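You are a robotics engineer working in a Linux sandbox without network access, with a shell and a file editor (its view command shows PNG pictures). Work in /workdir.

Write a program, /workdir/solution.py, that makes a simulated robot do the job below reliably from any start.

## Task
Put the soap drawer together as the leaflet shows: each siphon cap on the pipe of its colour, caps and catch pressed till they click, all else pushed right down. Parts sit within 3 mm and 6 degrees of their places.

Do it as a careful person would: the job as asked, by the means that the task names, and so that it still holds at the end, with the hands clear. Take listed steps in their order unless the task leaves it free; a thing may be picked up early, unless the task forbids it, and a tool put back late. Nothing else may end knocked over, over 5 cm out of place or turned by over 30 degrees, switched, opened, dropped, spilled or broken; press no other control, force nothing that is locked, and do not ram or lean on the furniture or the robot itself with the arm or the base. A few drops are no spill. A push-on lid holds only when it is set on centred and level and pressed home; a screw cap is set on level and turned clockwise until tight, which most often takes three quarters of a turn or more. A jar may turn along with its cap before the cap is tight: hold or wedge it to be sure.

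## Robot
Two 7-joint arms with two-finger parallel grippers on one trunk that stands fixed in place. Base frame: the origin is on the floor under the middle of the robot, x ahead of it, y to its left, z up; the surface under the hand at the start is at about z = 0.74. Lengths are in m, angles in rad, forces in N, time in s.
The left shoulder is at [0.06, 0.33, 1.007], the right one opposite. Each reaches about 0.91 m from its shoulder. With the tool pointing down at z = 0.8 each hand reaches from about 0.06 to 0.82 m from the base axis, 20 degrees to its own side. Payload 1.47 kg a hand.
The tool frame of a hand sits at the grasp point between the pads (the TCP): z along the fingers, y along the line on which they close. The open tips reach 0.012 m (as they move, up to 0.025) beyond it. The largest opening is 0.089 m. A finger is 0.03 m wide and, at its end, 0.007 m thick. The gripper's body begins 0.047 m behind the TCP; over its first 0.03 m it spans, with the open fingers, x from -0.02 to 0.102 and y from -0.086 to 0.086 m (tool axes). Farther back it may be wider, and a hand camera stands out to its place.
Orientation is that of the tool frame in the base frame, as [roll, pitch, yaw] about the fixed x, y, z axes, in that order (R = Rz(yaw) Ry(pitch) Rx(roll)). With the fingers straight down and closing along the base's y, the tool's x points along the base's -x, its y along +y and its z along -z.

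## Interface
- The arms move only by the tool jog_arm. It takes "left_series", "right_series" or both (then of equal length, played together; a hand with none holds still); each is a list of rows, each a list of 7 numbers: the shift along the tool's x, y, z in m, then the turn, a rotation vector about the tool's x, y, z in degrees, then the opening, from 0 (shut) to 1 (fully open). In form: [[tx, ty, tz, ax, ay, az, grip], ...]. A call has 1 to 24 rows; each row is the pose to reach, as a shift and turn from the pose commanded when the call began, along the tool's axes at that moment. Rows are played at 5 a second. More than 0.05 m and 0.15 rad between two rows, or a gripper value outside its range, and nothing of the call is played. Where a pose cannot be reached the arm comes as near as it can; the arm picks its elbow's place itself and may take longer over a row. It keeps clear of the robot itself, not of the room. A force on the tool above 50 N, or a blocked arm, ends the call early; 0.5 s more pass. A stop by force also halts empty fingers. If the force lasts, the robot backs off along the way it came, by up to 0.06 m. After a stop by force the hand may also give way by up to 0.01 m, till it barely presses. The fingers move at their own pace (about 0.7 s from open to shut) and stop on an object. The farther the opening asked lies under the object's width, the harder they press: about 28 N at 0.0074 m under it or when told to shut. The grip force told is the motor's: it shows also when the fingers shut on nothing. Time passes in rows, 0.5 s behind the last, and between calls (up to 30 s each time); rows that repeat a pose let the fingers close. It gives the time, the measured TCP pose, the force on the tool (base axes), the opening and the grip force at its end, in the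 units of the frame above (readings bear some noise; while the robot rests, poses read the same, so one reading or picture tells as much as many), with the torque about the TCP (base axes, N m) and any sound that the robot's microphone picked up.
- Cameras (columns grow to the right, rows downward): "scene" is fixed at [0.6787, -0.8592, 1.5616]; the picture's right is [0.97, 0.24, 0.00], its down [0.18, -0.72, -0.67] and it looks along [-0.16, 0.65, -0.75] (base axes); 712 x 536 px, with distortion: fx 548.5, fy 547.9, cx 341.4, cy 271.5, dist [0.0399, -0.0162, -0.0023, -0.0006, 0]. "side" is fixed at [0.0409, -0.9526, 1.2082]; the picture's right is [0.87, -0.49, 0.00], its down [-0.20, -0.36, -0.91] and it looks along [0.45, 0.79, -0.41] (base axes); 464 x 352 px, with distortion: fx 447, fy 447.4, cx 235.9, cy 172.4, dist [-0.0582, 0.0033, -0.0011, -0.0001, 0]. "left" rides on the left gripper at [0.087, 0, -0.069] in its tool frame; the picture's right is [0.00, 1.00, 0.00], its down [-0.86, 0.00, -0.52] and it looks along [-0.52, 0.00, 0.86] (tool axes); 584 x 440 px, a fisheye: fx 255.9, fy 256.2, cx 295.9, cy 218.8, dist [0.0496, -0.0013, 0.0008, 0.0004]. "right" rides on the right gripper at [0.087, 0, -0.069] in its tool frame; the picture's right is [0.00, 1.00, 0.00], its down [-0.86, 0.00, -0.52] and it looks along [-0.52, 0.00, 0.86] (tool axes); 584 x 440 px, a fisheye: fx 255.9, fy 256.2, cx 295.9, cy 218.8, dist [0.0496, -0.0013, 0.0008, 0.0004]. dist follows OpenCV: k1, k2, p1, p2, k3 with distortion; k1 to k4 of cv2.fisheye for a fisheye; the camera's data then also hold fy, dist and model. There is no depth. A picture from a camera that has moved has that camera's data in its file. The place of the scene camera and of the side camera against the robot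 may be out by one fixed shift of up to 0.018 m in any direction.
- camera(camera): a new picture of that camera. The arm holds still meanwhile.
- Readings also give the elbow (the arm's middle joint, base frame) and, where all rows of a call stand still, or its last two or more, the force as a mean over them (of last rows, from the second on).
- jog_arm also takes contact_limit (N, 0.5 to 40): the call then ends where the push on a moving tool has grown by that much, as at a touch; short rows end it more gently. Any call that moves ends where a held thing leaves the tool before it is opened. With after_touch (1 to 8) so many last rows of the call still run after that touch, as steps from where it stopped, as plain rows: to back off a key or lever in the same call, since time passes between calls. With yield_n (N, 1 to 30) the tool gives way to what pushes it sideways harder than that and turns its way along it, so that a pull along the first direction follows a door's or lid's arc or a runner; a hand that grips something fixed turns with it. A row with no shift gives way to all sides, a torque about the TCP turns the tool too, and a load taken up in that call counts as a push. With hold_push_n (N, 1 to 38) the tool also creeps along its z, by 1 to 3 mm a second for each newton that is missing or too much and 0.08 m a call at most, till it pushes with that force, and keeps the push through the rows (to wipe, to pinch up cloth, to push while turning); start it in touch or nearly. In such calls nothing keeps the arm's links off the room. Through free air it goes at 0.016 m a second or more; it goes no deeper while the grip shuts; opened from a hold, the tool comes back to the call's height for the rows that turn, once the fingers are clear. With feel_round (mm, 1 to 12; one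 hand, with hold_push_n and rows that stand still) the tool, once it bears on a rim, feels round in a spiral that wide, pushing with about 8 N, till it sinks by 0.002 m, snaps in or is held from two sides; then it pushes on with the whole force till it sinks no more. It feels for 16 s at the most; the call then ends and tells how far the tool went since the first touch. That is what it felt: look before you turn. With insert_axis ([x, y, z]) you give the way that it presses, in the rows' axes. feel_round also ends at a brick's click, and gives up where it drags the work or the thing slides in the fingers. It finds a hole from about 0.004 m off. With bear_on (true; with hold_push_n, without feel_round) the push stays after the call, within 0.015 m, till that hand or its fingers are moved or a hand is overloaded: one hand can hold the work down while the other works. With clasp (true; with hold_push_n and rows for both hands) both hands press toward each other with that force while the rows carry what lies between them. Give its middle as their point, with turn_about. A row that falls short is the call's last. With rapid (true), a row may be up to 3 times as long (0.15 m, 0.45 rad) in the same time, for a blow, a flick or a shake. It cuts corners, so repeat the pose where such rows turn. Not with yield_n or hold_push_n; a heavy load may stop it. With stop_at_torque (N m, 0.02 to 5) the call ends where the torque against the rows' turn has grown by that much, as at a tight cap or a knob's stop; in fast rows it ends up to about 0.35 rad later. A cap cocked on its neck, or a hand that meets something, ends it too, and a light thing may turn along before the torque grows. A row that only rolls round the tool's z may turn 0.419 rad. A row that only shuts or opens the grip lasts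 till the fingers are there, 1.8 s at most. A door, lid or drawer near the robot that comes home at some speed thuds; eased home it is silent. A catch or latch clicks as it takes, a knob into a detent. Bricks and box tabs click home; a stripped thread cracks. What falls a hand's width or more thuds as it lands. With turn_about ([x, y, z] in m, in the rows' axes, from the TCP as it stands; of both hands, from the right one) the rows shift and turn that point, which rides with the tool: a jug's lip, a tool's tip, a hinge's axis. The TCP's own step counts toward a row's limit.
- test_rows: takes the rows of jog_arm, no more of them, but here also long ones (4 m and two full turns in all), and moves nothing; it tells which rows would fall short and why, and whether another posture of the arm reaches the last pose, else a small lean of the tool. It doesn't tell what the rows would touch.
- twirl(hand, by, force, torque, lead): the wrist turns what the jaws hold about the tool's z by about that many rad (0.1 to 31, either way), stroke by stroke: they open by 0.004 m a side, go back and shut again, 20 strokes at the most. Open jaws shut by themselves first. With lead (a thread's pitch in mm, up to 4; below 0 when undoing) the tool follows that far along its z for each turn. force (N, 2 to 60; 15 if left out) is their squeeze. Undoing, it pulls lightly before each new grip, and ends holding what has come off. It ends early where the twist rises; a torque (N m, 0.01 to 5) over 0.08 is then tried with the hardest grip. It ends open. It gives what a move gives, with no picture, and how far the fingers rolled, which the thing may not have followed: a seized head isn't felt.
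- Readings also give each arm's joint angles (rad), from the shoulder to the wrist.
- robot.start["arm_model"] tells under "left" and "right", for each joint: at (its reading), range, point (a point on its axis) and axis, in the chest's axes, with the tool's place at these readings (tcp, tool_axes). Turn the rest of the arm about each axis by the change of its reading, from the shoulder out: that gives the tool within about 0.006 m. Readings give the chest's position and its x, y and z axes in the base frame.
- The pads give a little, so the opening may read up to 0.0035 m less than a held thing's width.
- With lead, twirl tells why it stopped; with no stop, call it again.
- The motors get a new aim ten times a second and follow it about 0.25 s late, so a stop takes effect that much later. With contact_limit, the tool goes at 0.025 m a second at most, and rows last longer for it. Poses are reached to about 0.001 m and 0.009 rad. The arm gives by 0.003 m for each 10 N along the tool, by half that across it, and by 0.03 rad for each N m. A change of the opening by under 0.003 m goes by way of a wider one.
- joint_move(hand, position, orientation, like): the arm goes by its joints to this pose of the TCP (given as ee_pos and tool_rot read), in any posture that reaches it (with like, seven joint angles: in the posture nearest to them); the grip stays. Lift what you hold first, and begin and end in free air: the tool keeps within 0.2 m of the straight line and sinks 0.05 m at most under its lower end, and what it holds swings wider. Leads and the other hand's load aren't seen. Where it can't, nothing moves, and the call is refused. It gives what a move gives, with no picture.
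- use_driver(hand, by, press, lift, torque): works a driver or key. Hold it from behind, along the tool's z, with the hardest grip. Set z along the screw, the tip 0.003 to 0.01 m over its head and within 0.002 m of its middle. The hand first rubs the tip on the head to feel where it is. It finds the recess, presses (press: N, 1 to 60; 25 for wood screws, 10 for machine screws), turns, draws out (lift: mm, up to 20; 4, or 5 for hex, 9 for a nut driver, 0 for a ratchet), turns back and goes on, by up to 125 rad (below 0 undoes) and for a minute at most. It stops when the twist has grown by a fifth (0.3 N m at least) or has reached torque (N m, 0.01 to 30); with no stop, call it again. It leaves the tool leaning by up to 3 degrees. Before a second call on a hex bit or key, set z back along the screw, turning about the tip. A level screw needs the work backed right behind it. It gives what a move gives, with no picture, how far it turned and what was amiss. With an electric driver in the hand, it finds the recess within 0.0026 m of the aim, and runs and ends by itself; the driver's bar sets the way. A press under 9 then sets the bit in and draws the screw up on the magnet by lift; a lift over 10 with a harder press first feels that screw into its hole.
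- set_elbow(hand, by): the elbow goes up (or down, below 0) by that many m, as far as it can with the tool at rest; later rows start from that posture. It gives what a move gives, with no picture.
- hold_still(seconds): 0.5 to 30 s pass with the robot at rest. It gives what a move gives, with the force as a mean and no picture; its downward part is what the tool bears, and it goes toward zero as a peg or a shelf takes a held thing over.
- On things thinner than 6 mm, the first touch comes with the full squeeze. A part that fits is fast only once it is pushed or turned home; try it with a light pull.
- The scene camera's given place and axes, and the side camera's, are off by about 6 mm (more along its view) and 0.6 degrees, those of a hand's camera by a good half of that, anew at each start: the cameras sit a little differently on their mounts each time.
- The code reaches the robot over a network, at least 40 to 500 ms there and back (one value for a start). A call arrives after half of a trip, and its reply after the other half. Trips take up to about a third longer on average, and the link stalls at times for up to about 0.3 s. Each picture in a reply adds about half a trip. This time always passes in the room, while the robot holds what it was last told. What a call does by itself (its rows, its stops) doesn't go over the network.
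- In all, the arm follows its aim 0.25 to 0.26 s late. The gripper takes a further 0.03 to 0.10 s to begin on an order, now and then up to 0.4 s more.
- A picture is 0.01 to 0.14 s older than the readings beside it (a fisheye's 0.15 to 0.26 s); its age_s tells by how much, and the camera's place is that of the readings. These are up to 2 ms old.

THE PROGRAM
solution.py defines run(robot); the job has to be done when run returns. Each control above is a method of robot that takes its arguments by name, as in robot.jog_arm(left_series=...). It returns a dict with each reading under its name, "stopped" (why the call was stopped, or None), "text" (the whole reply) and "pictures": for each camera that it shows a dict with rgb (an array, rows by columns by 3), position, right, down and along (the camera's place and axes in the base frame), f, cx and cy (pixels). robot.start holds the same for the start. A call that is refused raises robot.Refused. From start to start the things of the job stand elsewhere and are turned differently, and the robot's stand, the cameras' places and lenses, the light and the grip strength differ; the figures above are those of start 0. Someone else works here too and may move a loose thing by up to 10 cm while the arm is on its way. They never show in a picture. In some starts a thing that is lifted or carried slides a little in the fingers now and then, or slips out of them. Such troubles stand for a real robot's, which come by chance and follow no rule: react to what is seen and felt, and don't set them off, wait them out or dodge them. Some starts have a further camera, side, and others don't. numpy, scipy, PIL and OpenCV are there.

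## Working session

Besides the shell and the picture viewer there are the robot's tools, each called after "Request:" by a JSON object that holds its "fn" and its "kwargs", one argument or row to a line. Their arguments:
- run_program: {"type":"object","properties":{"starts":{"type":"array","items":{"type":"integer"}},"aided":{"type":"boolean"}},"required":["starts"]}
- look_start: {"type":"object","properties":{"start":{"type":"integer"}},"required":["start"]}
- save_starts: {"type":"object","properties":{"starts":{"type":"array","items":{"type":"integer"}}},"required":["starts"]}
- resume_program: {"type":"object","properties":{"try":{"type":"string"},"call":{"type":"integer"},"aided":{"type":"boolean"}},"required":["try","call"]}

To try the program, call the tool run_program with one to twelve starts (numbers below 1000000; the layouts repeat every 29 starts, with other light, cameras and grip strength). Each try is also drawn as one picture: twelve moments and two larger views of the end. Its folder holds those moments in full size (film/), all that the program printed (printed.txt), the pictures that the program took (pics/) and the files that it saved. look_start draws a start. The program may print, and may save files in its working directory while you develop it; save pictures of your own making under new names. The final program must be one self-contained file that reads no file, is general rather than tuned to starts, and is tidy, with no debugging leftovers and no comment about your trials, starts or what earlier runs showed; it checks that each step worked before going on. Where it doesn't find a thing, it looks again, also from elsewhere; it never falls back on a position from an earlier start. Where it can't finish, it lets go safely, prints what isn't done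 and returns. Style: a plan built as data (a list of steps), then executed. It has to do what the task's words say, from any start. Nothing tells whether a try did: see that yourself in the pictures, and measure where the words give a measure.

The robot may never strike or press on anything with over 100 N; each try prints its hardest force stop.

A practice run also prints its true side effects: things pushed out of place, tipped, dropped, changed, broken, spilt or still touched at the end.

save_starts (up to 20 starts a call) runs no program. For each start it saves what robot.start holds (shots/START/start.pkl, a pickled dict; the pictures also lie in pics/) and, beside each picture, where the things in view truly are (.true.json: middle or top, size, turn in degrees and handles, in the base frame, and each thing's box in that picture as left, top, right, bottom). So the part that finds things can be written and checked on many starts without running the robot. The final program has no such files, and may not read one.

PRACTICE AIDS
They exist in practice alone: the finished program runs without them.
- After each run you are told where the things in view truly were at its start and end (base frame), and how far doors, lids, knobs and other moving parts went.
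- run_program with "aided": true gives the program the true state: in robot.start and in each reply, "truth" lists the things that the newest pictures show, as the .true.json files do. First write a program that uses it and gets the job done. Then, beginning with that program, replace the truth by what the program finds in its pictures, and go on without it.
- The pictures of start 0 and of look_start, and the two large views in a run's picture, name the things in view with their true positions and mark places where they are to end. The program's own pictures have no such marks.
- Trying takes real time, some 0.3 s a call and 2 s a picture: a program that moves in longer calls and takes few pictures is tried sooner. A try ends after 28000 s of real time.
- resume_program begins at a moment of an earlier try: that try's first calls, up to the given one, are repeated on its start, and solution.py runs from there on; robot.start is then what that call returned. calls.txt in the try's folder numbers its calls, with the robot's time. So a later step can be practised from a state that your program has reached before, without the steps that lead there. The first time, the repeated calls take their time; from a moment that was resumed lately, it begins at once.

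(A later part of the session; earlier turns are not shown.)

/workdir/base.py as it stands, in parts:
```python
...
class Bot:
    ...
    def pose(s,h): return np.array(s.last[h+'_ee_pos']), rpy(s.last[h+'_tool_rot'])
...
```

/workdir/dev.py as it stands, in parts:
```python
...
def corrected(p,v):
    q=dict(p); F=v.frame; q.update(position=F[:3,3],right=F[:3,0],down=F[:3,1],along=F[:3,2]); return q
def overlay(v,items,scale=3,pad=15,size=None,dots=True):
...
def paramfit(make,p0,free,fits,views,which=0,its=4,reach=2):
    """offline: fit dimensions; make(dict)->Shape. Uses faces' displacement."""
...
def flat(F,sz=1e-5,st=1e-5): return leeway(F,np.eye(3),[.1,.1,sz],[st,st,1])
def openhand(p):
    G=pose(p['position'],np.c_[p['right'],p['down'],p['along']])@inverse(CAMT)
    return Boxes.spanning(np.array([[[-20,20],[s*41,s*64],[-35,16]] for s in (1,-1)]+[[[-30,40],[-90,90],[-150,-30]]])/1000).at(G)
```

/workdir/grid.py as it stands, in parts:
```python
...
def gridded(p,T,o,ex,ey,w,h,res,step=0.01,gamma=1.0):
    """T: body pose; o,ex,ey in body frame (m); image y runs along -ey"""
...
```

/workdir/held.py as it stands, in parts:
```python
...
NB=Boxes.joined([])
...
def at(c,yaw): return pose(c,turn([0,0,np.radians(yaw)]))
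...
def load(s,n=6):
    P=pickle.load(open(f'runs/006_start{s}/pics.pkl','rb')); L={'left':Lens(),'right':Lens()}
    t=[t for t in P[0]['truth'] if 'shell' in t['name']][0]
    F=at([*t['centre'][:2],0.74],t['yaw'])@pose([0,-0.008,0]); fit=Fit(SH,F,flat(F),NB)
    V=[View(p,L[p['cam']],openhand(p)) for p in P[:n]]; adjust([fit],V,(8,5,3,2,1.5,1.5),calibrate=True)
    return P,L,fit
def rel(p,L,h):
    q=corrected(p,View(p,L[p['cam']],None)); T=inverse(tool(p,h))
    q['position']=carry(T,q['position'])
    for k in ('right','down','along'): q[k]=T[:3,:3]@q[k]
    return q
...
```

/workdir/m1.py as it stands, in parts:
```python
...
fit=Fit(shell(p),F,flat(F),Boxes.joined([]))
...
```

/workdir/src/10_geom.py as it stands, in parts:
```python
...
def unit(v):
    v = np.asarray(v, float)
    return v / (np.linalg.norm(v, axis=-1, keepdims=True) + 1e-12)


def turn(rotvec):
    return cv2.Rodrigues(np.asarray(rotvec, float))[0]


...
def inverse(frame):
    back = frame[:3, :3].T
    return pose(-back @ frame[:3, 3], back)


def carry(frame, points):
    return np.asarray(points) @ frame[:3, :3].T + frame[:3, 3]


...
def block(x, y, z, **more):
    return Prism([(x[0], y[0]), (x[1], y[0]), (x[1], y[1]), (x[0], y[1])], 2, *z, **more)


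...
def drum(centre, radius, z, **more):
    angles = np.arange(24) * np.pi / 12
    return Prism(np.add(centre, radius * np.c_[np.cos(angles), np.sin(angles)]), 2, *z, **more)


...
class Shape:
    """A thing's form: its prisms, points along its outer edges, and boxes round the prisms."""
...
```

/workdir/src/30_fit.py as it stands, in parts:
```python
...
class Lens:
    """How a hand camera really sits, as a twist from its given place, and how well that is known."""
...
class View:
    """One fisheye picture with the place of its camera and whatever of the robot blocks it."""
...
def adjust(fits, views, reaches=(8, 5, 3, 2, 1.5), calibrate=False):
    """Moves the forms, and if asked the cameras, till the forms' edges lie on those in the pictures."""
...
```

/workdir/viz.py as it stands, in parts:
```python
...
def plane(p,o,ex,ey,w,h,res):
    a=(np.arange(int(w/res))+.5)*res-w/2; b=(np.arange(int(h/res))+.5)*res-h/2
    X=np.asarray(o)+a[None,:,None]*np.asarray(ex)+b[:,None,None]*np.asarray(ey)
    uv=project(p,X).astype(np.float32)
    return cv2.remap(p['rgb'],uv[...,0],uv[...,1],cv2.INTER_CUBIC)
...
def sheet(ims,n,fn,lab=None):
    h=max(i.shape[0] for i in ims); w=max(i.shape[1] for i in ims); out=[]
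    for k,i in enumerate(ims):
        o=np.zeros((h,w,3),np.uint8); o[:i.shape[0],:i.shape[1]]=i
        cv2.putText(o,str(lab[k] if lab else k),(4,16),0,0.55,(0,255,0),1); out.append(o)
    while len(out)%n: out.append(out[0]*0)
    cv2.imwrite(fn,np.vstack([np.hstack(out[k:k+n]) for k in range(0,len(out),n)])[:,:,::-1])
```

View /workdir/v/b.png

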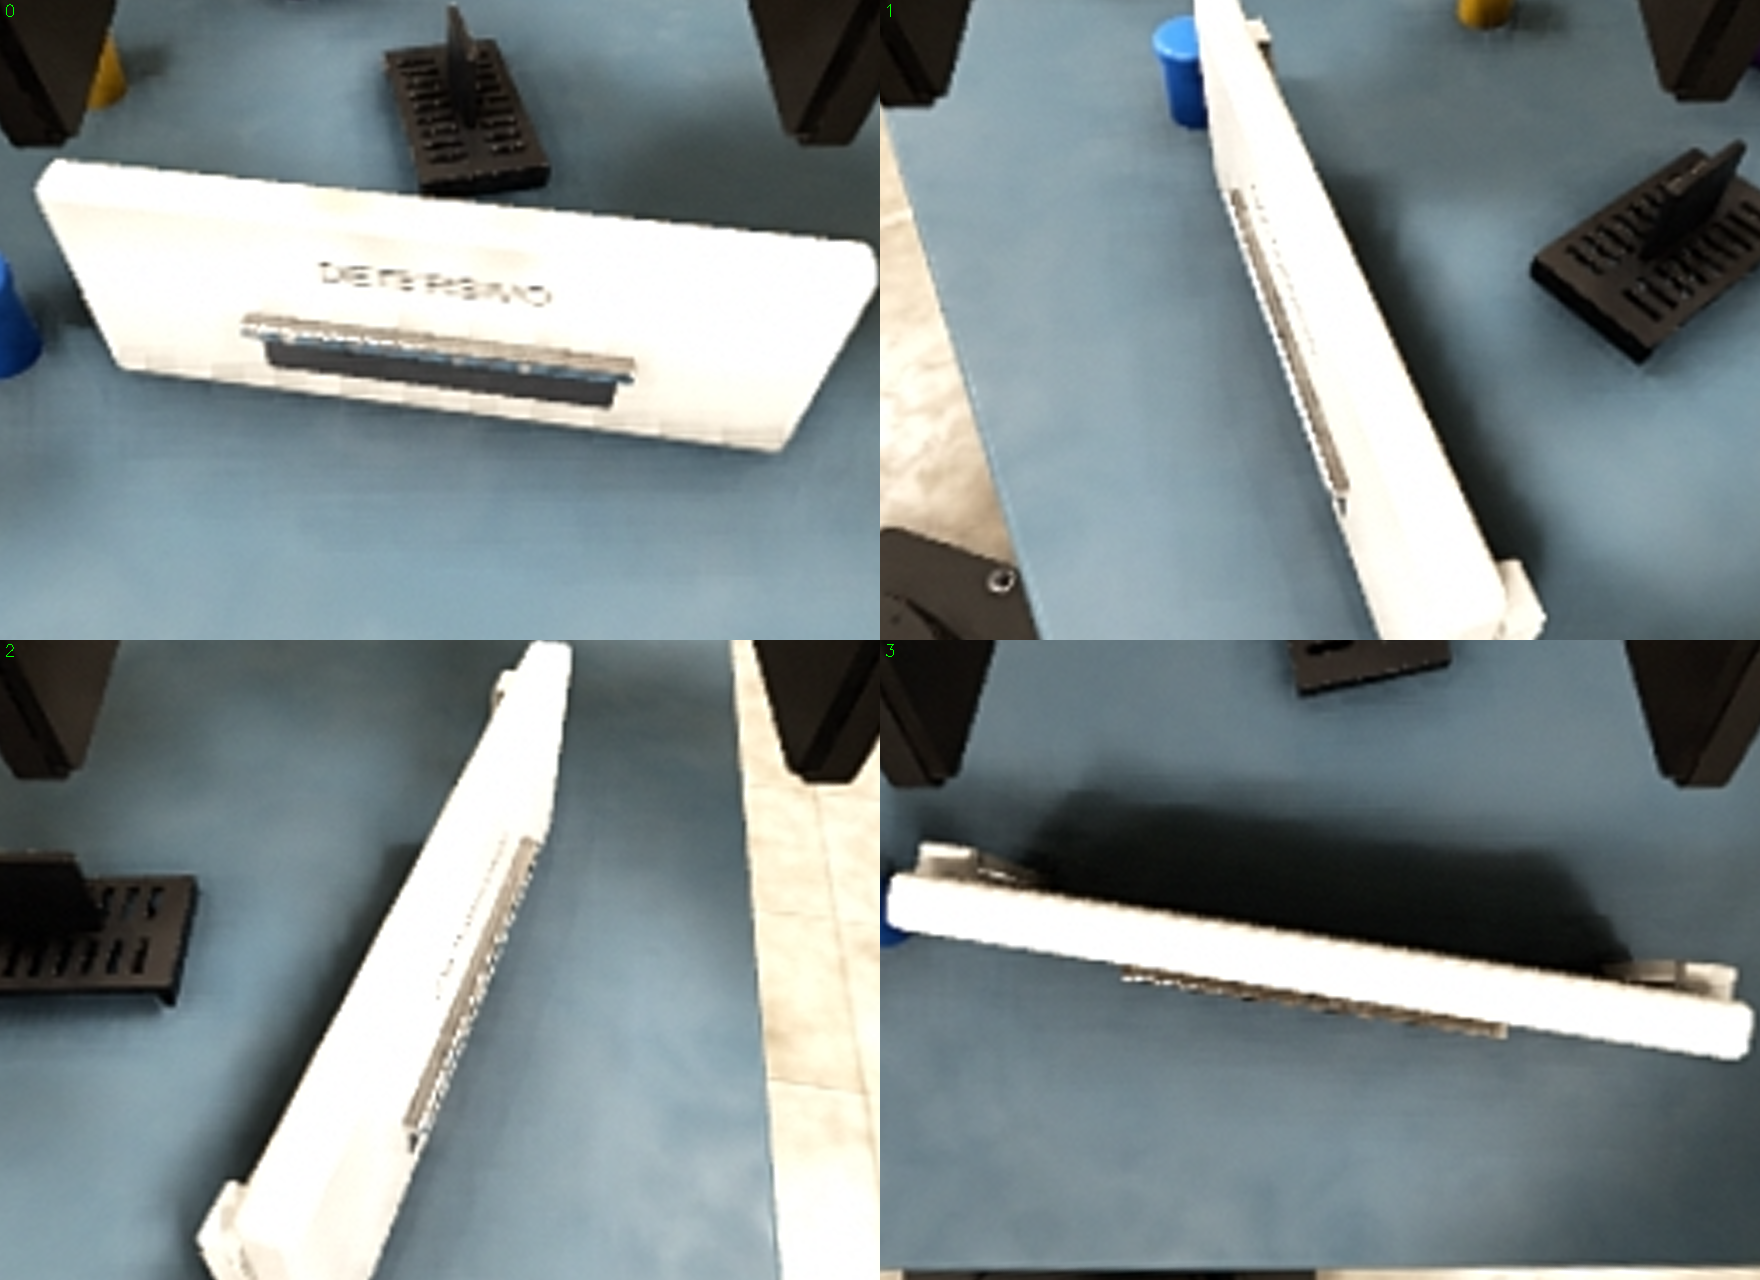

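```bash
cd /workdir; cat > a.py <<'E'
from held import *
Q,L,f=load(6)
F=pose([-.0005,0.0,.0449+.034],turn([0,np.pi,0]))
r=0.00011
C={i:rel(Q[i],L,'right') for i in (31,32,33,34,35)}
g=1.6
ims=[gridded(C[32],F,[-0.083,0.013,0.034],-X,Z,0.04,0.08,r,0.005,g),
gridded(C[32],F,[-0.088,0.003,0.034],-Y,Z,0.04,0.08,r,0.005,g),
gridded(C[33],F,[-0.077,0.008,0.034],Y,Z,0.04,0.08,r,0.005,g),
gridded(C[35],F,[-0.088,0.003,0.034],-Y,Z,0.04,0.08,r,0.005,g),
gridded(C[31],F,[-0.083,0.003,0.056],X,Y,0.04,0.08,r,0.005,g)]
sheet(ims,5,'v/a.png')
sheet([gridded(C[34],F,[0,-0.006,0.034],X,Z,0.2,0.08,0.00022,0.01,g),gridded(C[33],F,[0,0.006,0.034],X,Z,0.2,0.08,0.00022,0.01,g)],2,'v/b.png')
E
python a.py
```

```text
(no output)
```

View /workdir/v/a.png

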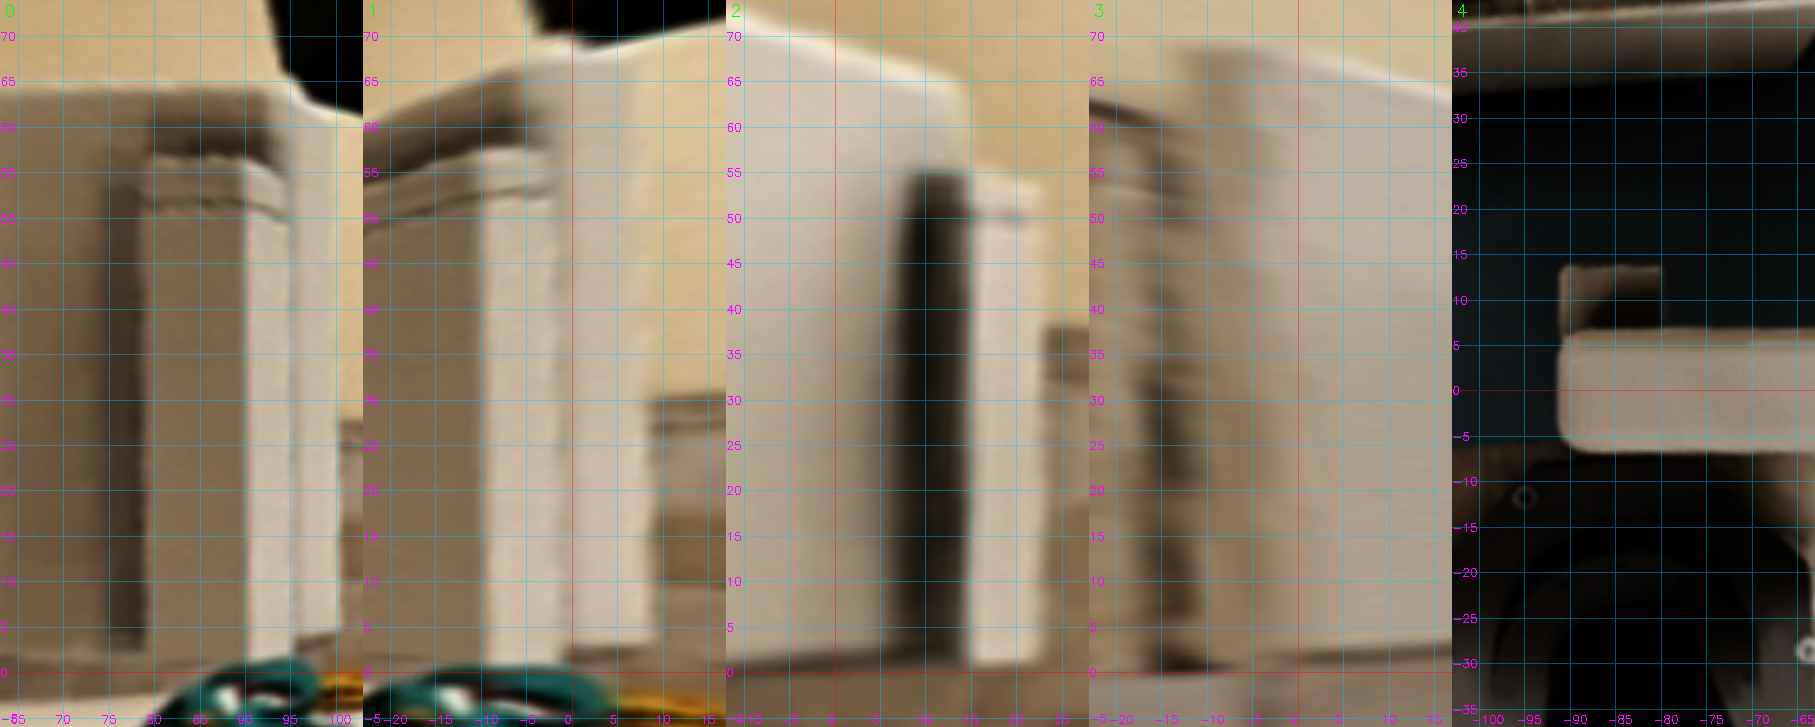

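View /workdir/v/b.png

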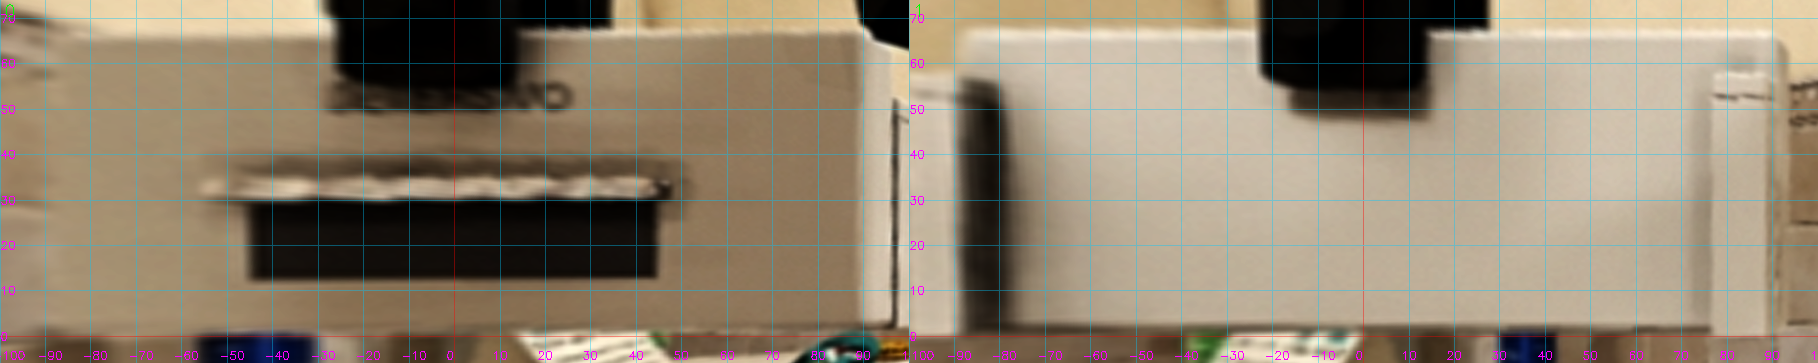

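```bash
cd /workdir
cat > a.py <<'E'
from held import *
from kin import Arm
st=pickle.load(open('shots/3/start.pkl','rb'))
for h in ('left','right'):
    m=st['arm_model'][h]; print(h,np.array(m['range']).T,np.array(m['at'])); print(np.c_[m['point'],m['axis']]); print(m['tcp'],m['tool_axes'])
ims=[]
for s in range(29):
    st=pickle.load(open(f'shots/{s}/start.pkl','rb')); T={}
    for f in glob.glob(f'shots/{s}/pics/*.true.json'):
        for t in json.load(open(f))['things']: T[t['name']]=t
    t=T['soap drawer shell']; F=at([*t['centre'][:2],0.75],t['yaw'])
    best=None
    for c in ('left','right'):
        p=st['pictures'][c]; d=unit(F[:3,3]-p['position']); q=-d[2]+0.5*min(0.9,d@p['along'])
        if best is None or q>best[0]: best=(q,p)
    ims.append(plane(best[1],F[:3,3],F[:3,0],-F[:3,1],0.24,0.28,0.0014))
sheet(ims,10,'v/a.png')
E
python a.py
```

```text
left [[-3.054 -2.025 -3.054 -0.052 -3.054 -1.658 -3.054]
 [ 3.054  2.059  3.054  3.159  3.054  3.107  3.054]] [ 0.987 -0.174 -0.465  1.998 -0.08   1.3   -2.593]
[[ 0.06   0.33   0.     0.     0.    -1.   ]
 [ 0.06   0.33   0.     0.834  0.552  0.   ]
 [ 0.032  0.372  0.289  0.095 -0.144 -0.985]
 [ 0.077  0.347  0.297  0.502  0.862 -0.077]
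 [ 0.38   0.169  0.279 -0.822  0.503  0.268]
 [ 0.38   0.169  0.279  0.522  0.853 -0.   ]
 [ 0.444  0.129  0.182  0.     0.     1.   ]]
[0.4443, 0.1293, 0.0325] [[-1.0, 0.0005, 0.0004], [0.0005, 1.0, 0.0], [-0.0004, 0.0, -1.0]]
right [[-3.054 -2.025 -3.054 -0.052 -3.054 -1.658 -3.054]
 [ 3.054  2.059  3.054  3.159  3.054  3.107  3.054]] [ 1.445 -0.495 -0.851  2.08  -0.371  1.414 -2.422]
[[ 0.06  -0.33   0.     0.     0.     1.   ]
 [ 0.06  -0.33   0.    -0.992  0.125  0.   ]
 [ 0.043 -0.468  0.258 -0.059 -0.472  0.88 ]
 [ 0.086 -0.443  0.274 -0.571  0.739  0.357]
 [ 0.367 -0.234  0.292  0.744  0.65  -0.156]
 [ 0.367 -0.234  0.292 -0.658  0.753 -0.001]
 [ 0.425 -0.184  0.195  0.001 -0.    -1.   ]]
[0.4247, -0.184, 0.0455] [[-1.0, 0.001, -0.0012], [0.001, 1.0, -0.0002], [0.0012, -0.0002, -1.0]]
```

View /workdir/v/a.png

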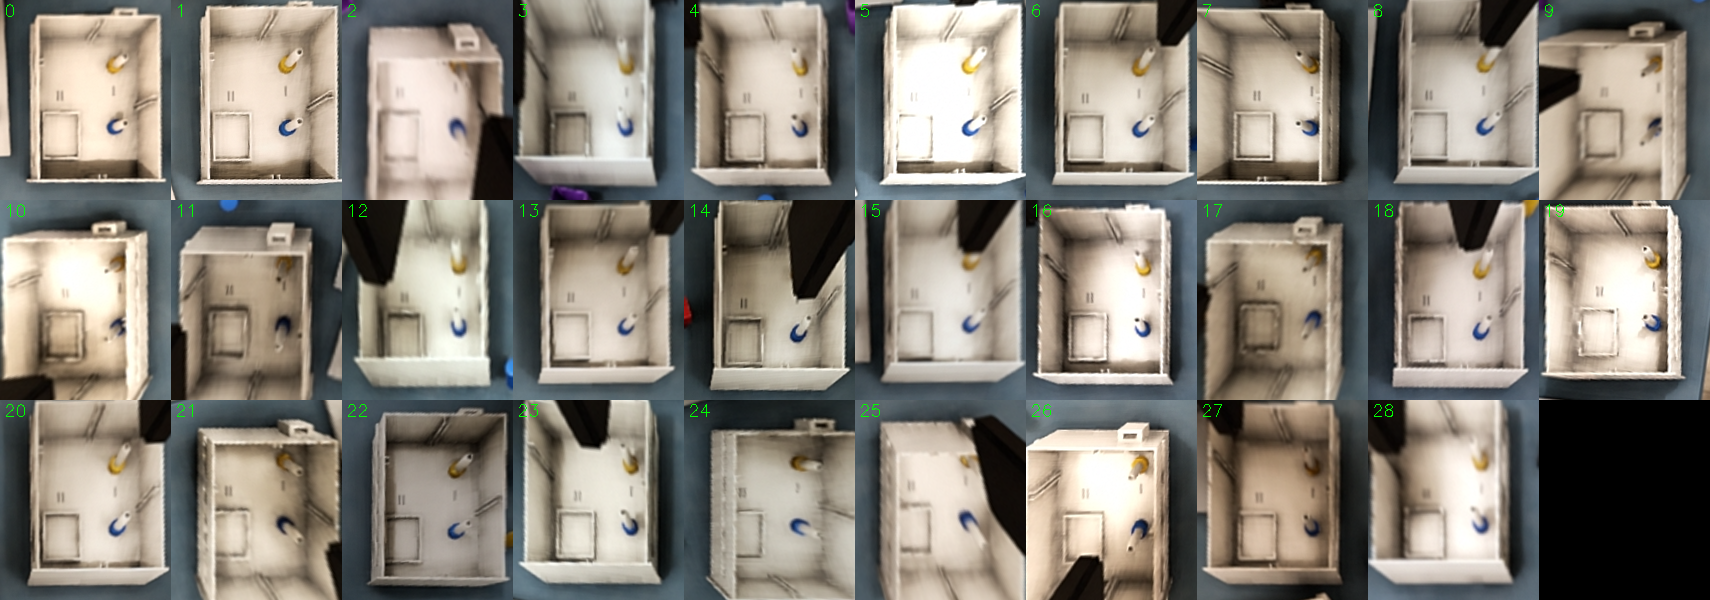

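```bash
cd /workdir; cat > a.py <<'E'
from held import *
P,L,f=load(13,3); print(f.score,L['left'].twist*1000)
V=[View(p,L['left'],openhand(p)) for p in P]
adjust([f],[V[i] for i in (0,1,2,6,7,8,9,10)],(3,2,1.5),calibrate=True);print(f.score,L['left'].twist*1000)
C=[corrected(p,v) for p,v in zip(P,V)]
T={t['name']:t for p in P for t in p['truth']}
for k,t in T.items(): print(k,t['centre'],t['size'],t['yaw'],t['tilt'],t['foot_top_z'])
r=[t for k,t in T.items() if 'rack' in k][0]; F=at([*r['centre'][:2],.74],r['yaw'])
rk=Fit(Shape('white',[block((-85,85),(-125,125),(0,8))]),F,flat(F),NB); adjust([rk],V[3:6]); F=rk.frame
for k,t in T.items():
    if 'orange' in k or 'green' in k: print(k,carry(inverse(F),t['centre'])*1000)
ims=[gridded(C[i],F,[0,0,0.024],X,Y,0.2,0.28,0.00033,0.01,1.5) for i in (3,4,5)]
sheet(ims,3,'v/a.png')
S=f.frame
ims=[gridded(C[8],S,[-0.078,0,0.026],-Y,Z,0.26,0.07,0.0002,0.01,1.5),gridded(C[7],S,[0.041,0.113,0.04],X,Y,0.05,0.04,0.000115,0.005,1.5),gridded(C[6],S,[0.041,0.121,0.025],-X,Z,0.08,0.06,0.00017,0.005,1.5),gridded(C[6],S,[0.041,0.113,0.04],X,Y,0.05,0.04,0.000115,0.005,1.5)]
cv2.imwrite('v/b.png',np.vstack([np.pad(ims[0],((0,0),(0,100),(0,0)))[:,:1400],np.pad(np.hstack([i[:347] for i in ims[1:]]),((0,0),(0,200),(0,0)))[:,:1400]])[:,:,::-1])
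E
python a.py
```

```text
0.5188120399707402 [-0.099  1.857 -7.471  1.147  0.033 -0.187]
0.4935729834787255 [-0.493  1.028 -7.454 -1.748  1.288  3.441]
soap drawer shell [0.537, -0.041, 0.766] [0.168, 0.226, 0.052] -90.0 0 [0.74, 0.792]
long grey divider [0.733, 0.292, 0.754] [0.015, 0.202, 0.048] -129.0 107 [0.734, 0.773]
short orange divider [0.555, 0.294, 0.772] [0.068, 0.003, 0.048] -110.0 0 [0.748, 0.796]
green liquid gate [0.631, 0.267, 0.77] [0.078, 0.003, 0.044] -110.0 0 [0.748, 0.792]
purple gel cup [0.733, -0.139, 0.758] [0.046, 0.06, 0.036] -153.0 0 [0.74, 0.776]
black powder sieve [0.703, -0.268, 0.76] [0.076, 0.043, 0.04] 5.0 0 [0.74, 0.78]
teal softener cover [0.566, -0.346, 0.754] [0.074, 0.102, 0.029] 64.0 0 [0.74, 0.769]
white front panel [0.427, -0.434, 0.774] [0.182, 0.024, 0.068] 72.0 0 [0.74, 0.808]
blue siphon cap [0.565, -0.231, 0.756] [0.024, 0.024, 0.032] 46.0 0 [0.74, 0.772]
yellow siphon cap [0.513, -0.187, 0.756] [0.024, 0.024, 0.032] 4.0 0 [0.74, 0.772]
red release catch [0.699, -0.026, 0.754] [0.028, 0.015, 0.028] 64.0 0 [0.74, 0.768]
grey draining rack [0.624, 0.233, 0.752] [0.17, 0.25, 0.024] -110.0 0 [0.74, 0.764]
soap drawer leaflet [0.914, -0.056, 0.873] [0.42, 0.193, 0.265] -96.0 0 [0.74, 1.005]
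scouring cream bottle [1.0, 0.35, 0.85] [0.079, 0.049, 0.22] -105.0 0 [0.74, 0.96]
descaler bottle [1.01, 0.45, 0.86] [0.084, 0.052, 0.24] -78.0 0 [0.74, 0.98]
short orange divider [-34.241 -85.693  32.   ]
green liquid gate [-34.062  -5.04   30.   ]
```

View /workdir/v/a.png

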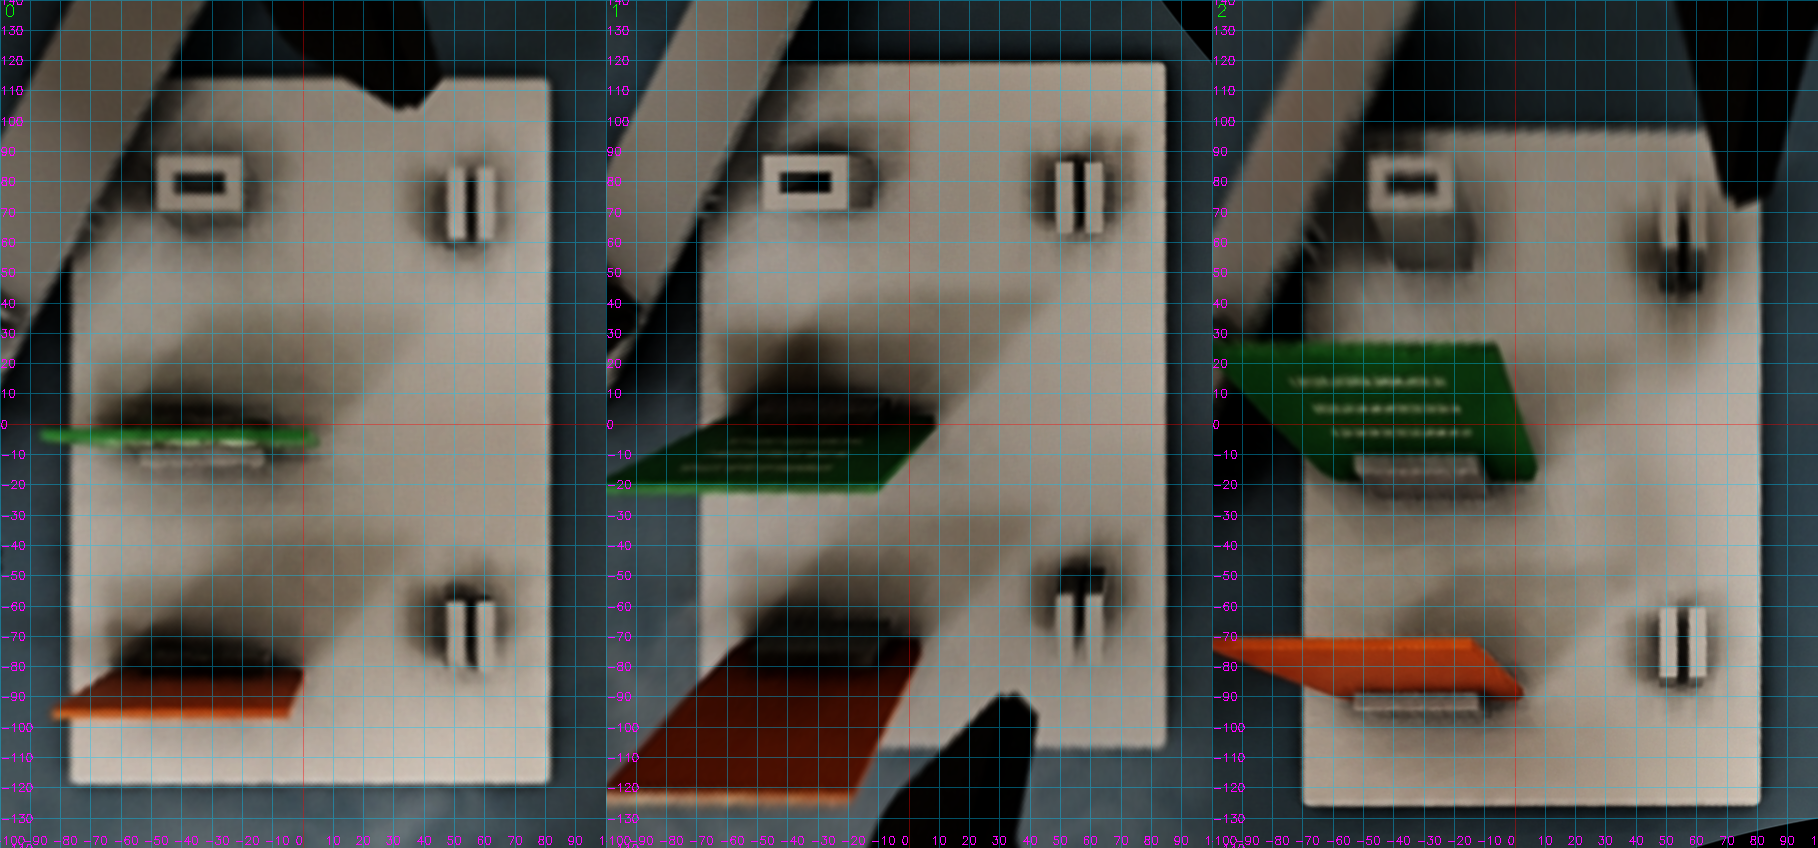

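View /workdir/v/b.png

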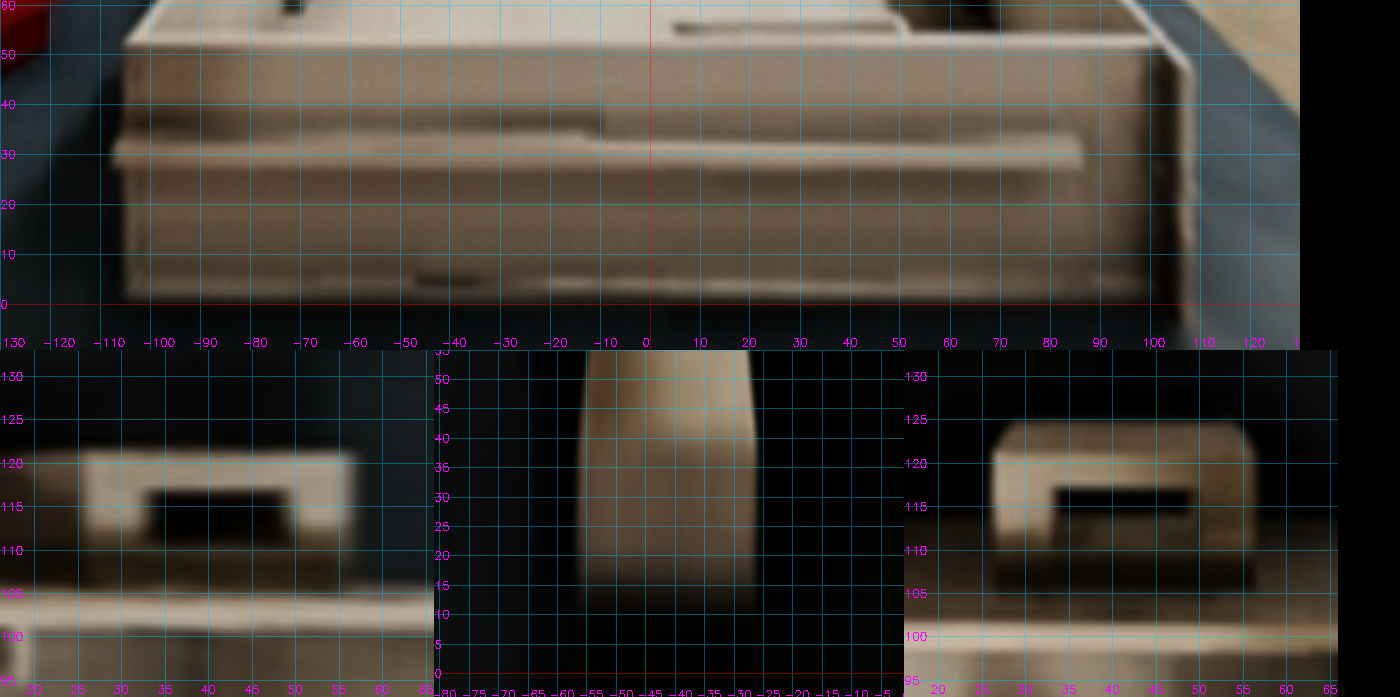

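```bash
cd /workdir; cat > a.py <<'E'
from held import *
s=lambda a:(-a,a)
def shell(p):
    w,l,h,t=p['w'],p['l'],p['h'],p['t']; x0,x1,y0,y1=p['x0'],p['x1'],p['y0'],p['y1']; sz=(14,p['sz'])
    cx,cy,cw,cl,ct,ch=p['cx'],p['cy'],p['cw'],p['cl'],p['ct'],(3,p['cz'])
    return Shape('white',[block((-w,-w+t),(-l,l),(0,h)),block((w-t,w),(-l,l),(0,h)),block((-w,w),(l-t,l),(0,h)),block((-p['f'],p['f']),(-l,-l+t),(0,h)),
      block((-w,w),(-l,l),(0,3),drawn=False),
      block((p['s0'],p['s1']),(l,y0),sz),block((p['s0'],p['s1']),(y1,p['sy']),sz),block((p['s0'],x0),(l,p['sy']),sz),block((x1,p['s1']),(l,p['sy']),sz),
      block((w,p['ru']),(-85,105),(28,p['rz'])),block((-w,-p['ru']),(-85,105),(28,p['rz'])),
      block((cx-cw,cx+cw),(cy-cl,cy-cl+ct),ch),block((cx-cw,cx+cw),(cy+cl-ct,cy+cl),ch),block((cx-cw,cx-cw+ct),(cy-cl,cy+cl),ch),block((cx+cw-ct,cx+cw),(cy-cl,cy+cl),ch),
      drum((p['px'],p['by']),p['cr'],(3,p['ch']),colour='blue'),drum((p['qx'],p['yy']),p['cr'],(3,p['ch']),colour='yellow'),
      drum((p['px'],p['by']),p['pr'],(3,p['ph'])),drum((p['qx'],p['yy']),p['pr'],(3,p['ph']))])
p0=dict(w=78,l=105,h=52,t=3,f=84,s0=26,s1=56,sy=121,sz=40,x0=32.7,x1=49.3,y0=110,y1=117,ru=81,rz=32,px=41,qx=41,by=-28,yy=60,cr=10.5,ch=12,pr=6,ph=30,cx=-36,cy=-40,cw=26.7,cl=34,ct=3,cz=11)
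P=pickle.load(open('runs/004_start1/pics.pkl','rb')); L=Lens(); L.twist,F=pickle.load(open('cal004L.pkl','rb')); A=([View(p,L,openhand(p)) for p in P[9:24]],F,L)
P,L,f=load(13,3); B=([View(P[i],L['left'],openhand(P[i])) for i in (0,1,2,6,7,8,9,10)],f.frame,L['left'])
out=[]
for V,F,L in (A,B):
    p=dict(p0); fit=Fit(shell(p),F,flat(F),NB)
    for it in range(3):
        L.weight=Lens().weight; adjust([fit],V,(3,2,1.5),calibrate=True)
        import io,contextlib
        with contextlib.redirect_stdout(io.StringIO()) as o: p=paramfit(shell,p,[k for k in p if k!='h'],[fit],V,reach=2,its=2)
    print(o.getvalue(),L.twist*1000,fit.score)
    out+=[overlay(V[i],[(fit.shape,fit.frame)],size=(900,700)) for i in ((5,) if V is A[0] else (4,))]
sheet(out,2,'v/a.png')
E
python a.py
```

```text
w=77.92(0.03) l=104.90(0.03) t=2.73(0.04) f=83.85(0.12) s0=26.68(0.13) s1=56.06(0.21) sy=121.06(0.16) sz=40.00(0.24) x0=32.67(0.39) x1=49.85(0.49) y0=109.89(0.25) y1=117.45(0.23) ru=82.51(0.12) rz=30.11(0.99) px=41.04(0.09) qx=41.06(0.10) by=-27.98(0.11) yy=60.18(0.13) cr=10.59(0.10) ch=12.47(0.49) pr=5.71(0.06) ph=31.37(0.40) cx=-35.95(0.07) cy=-40.05(0.06) cw=26.36(0.06) cl=33.31(0.06) ct=2.76(0.07) cz=11.17(0.17)
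 [ 1.26   2.165  7.164 -1.904 -6.469  5.08 ] 0.5247722867247889
w=77.85(0.04) l=104.90(0.05) t=2.79(0.07) f=83.49(0.23) s0=26.21(0.19) s1=55.75(0.22) sy=120.99(0.13) sz=39.96(0.25) x0=32.41(0.58) x1=49.43(0.62) y0=110.02(0.49) y1=117.27(0.24) ru=81.88(0.07) rz=31.08(0.30) px=40.93(0.13) qx=40.97(0.14) by=-27.93(0.16) yy=60.18(0.19) cr=10.51(0.13) ch=11.82(0.60) pr=5.73(0.09) ph=31.39(0.56) cx=-36.25(0.12) cy=-40.03(0.11) cw=26.56(0.12) cl=33.53(0.10) ct=3.17(0.14) cz=10.80(0.18)
 [-0.411  0.859 -7.403 -2.526  0.654  4.188] 0.4775528913010387
```

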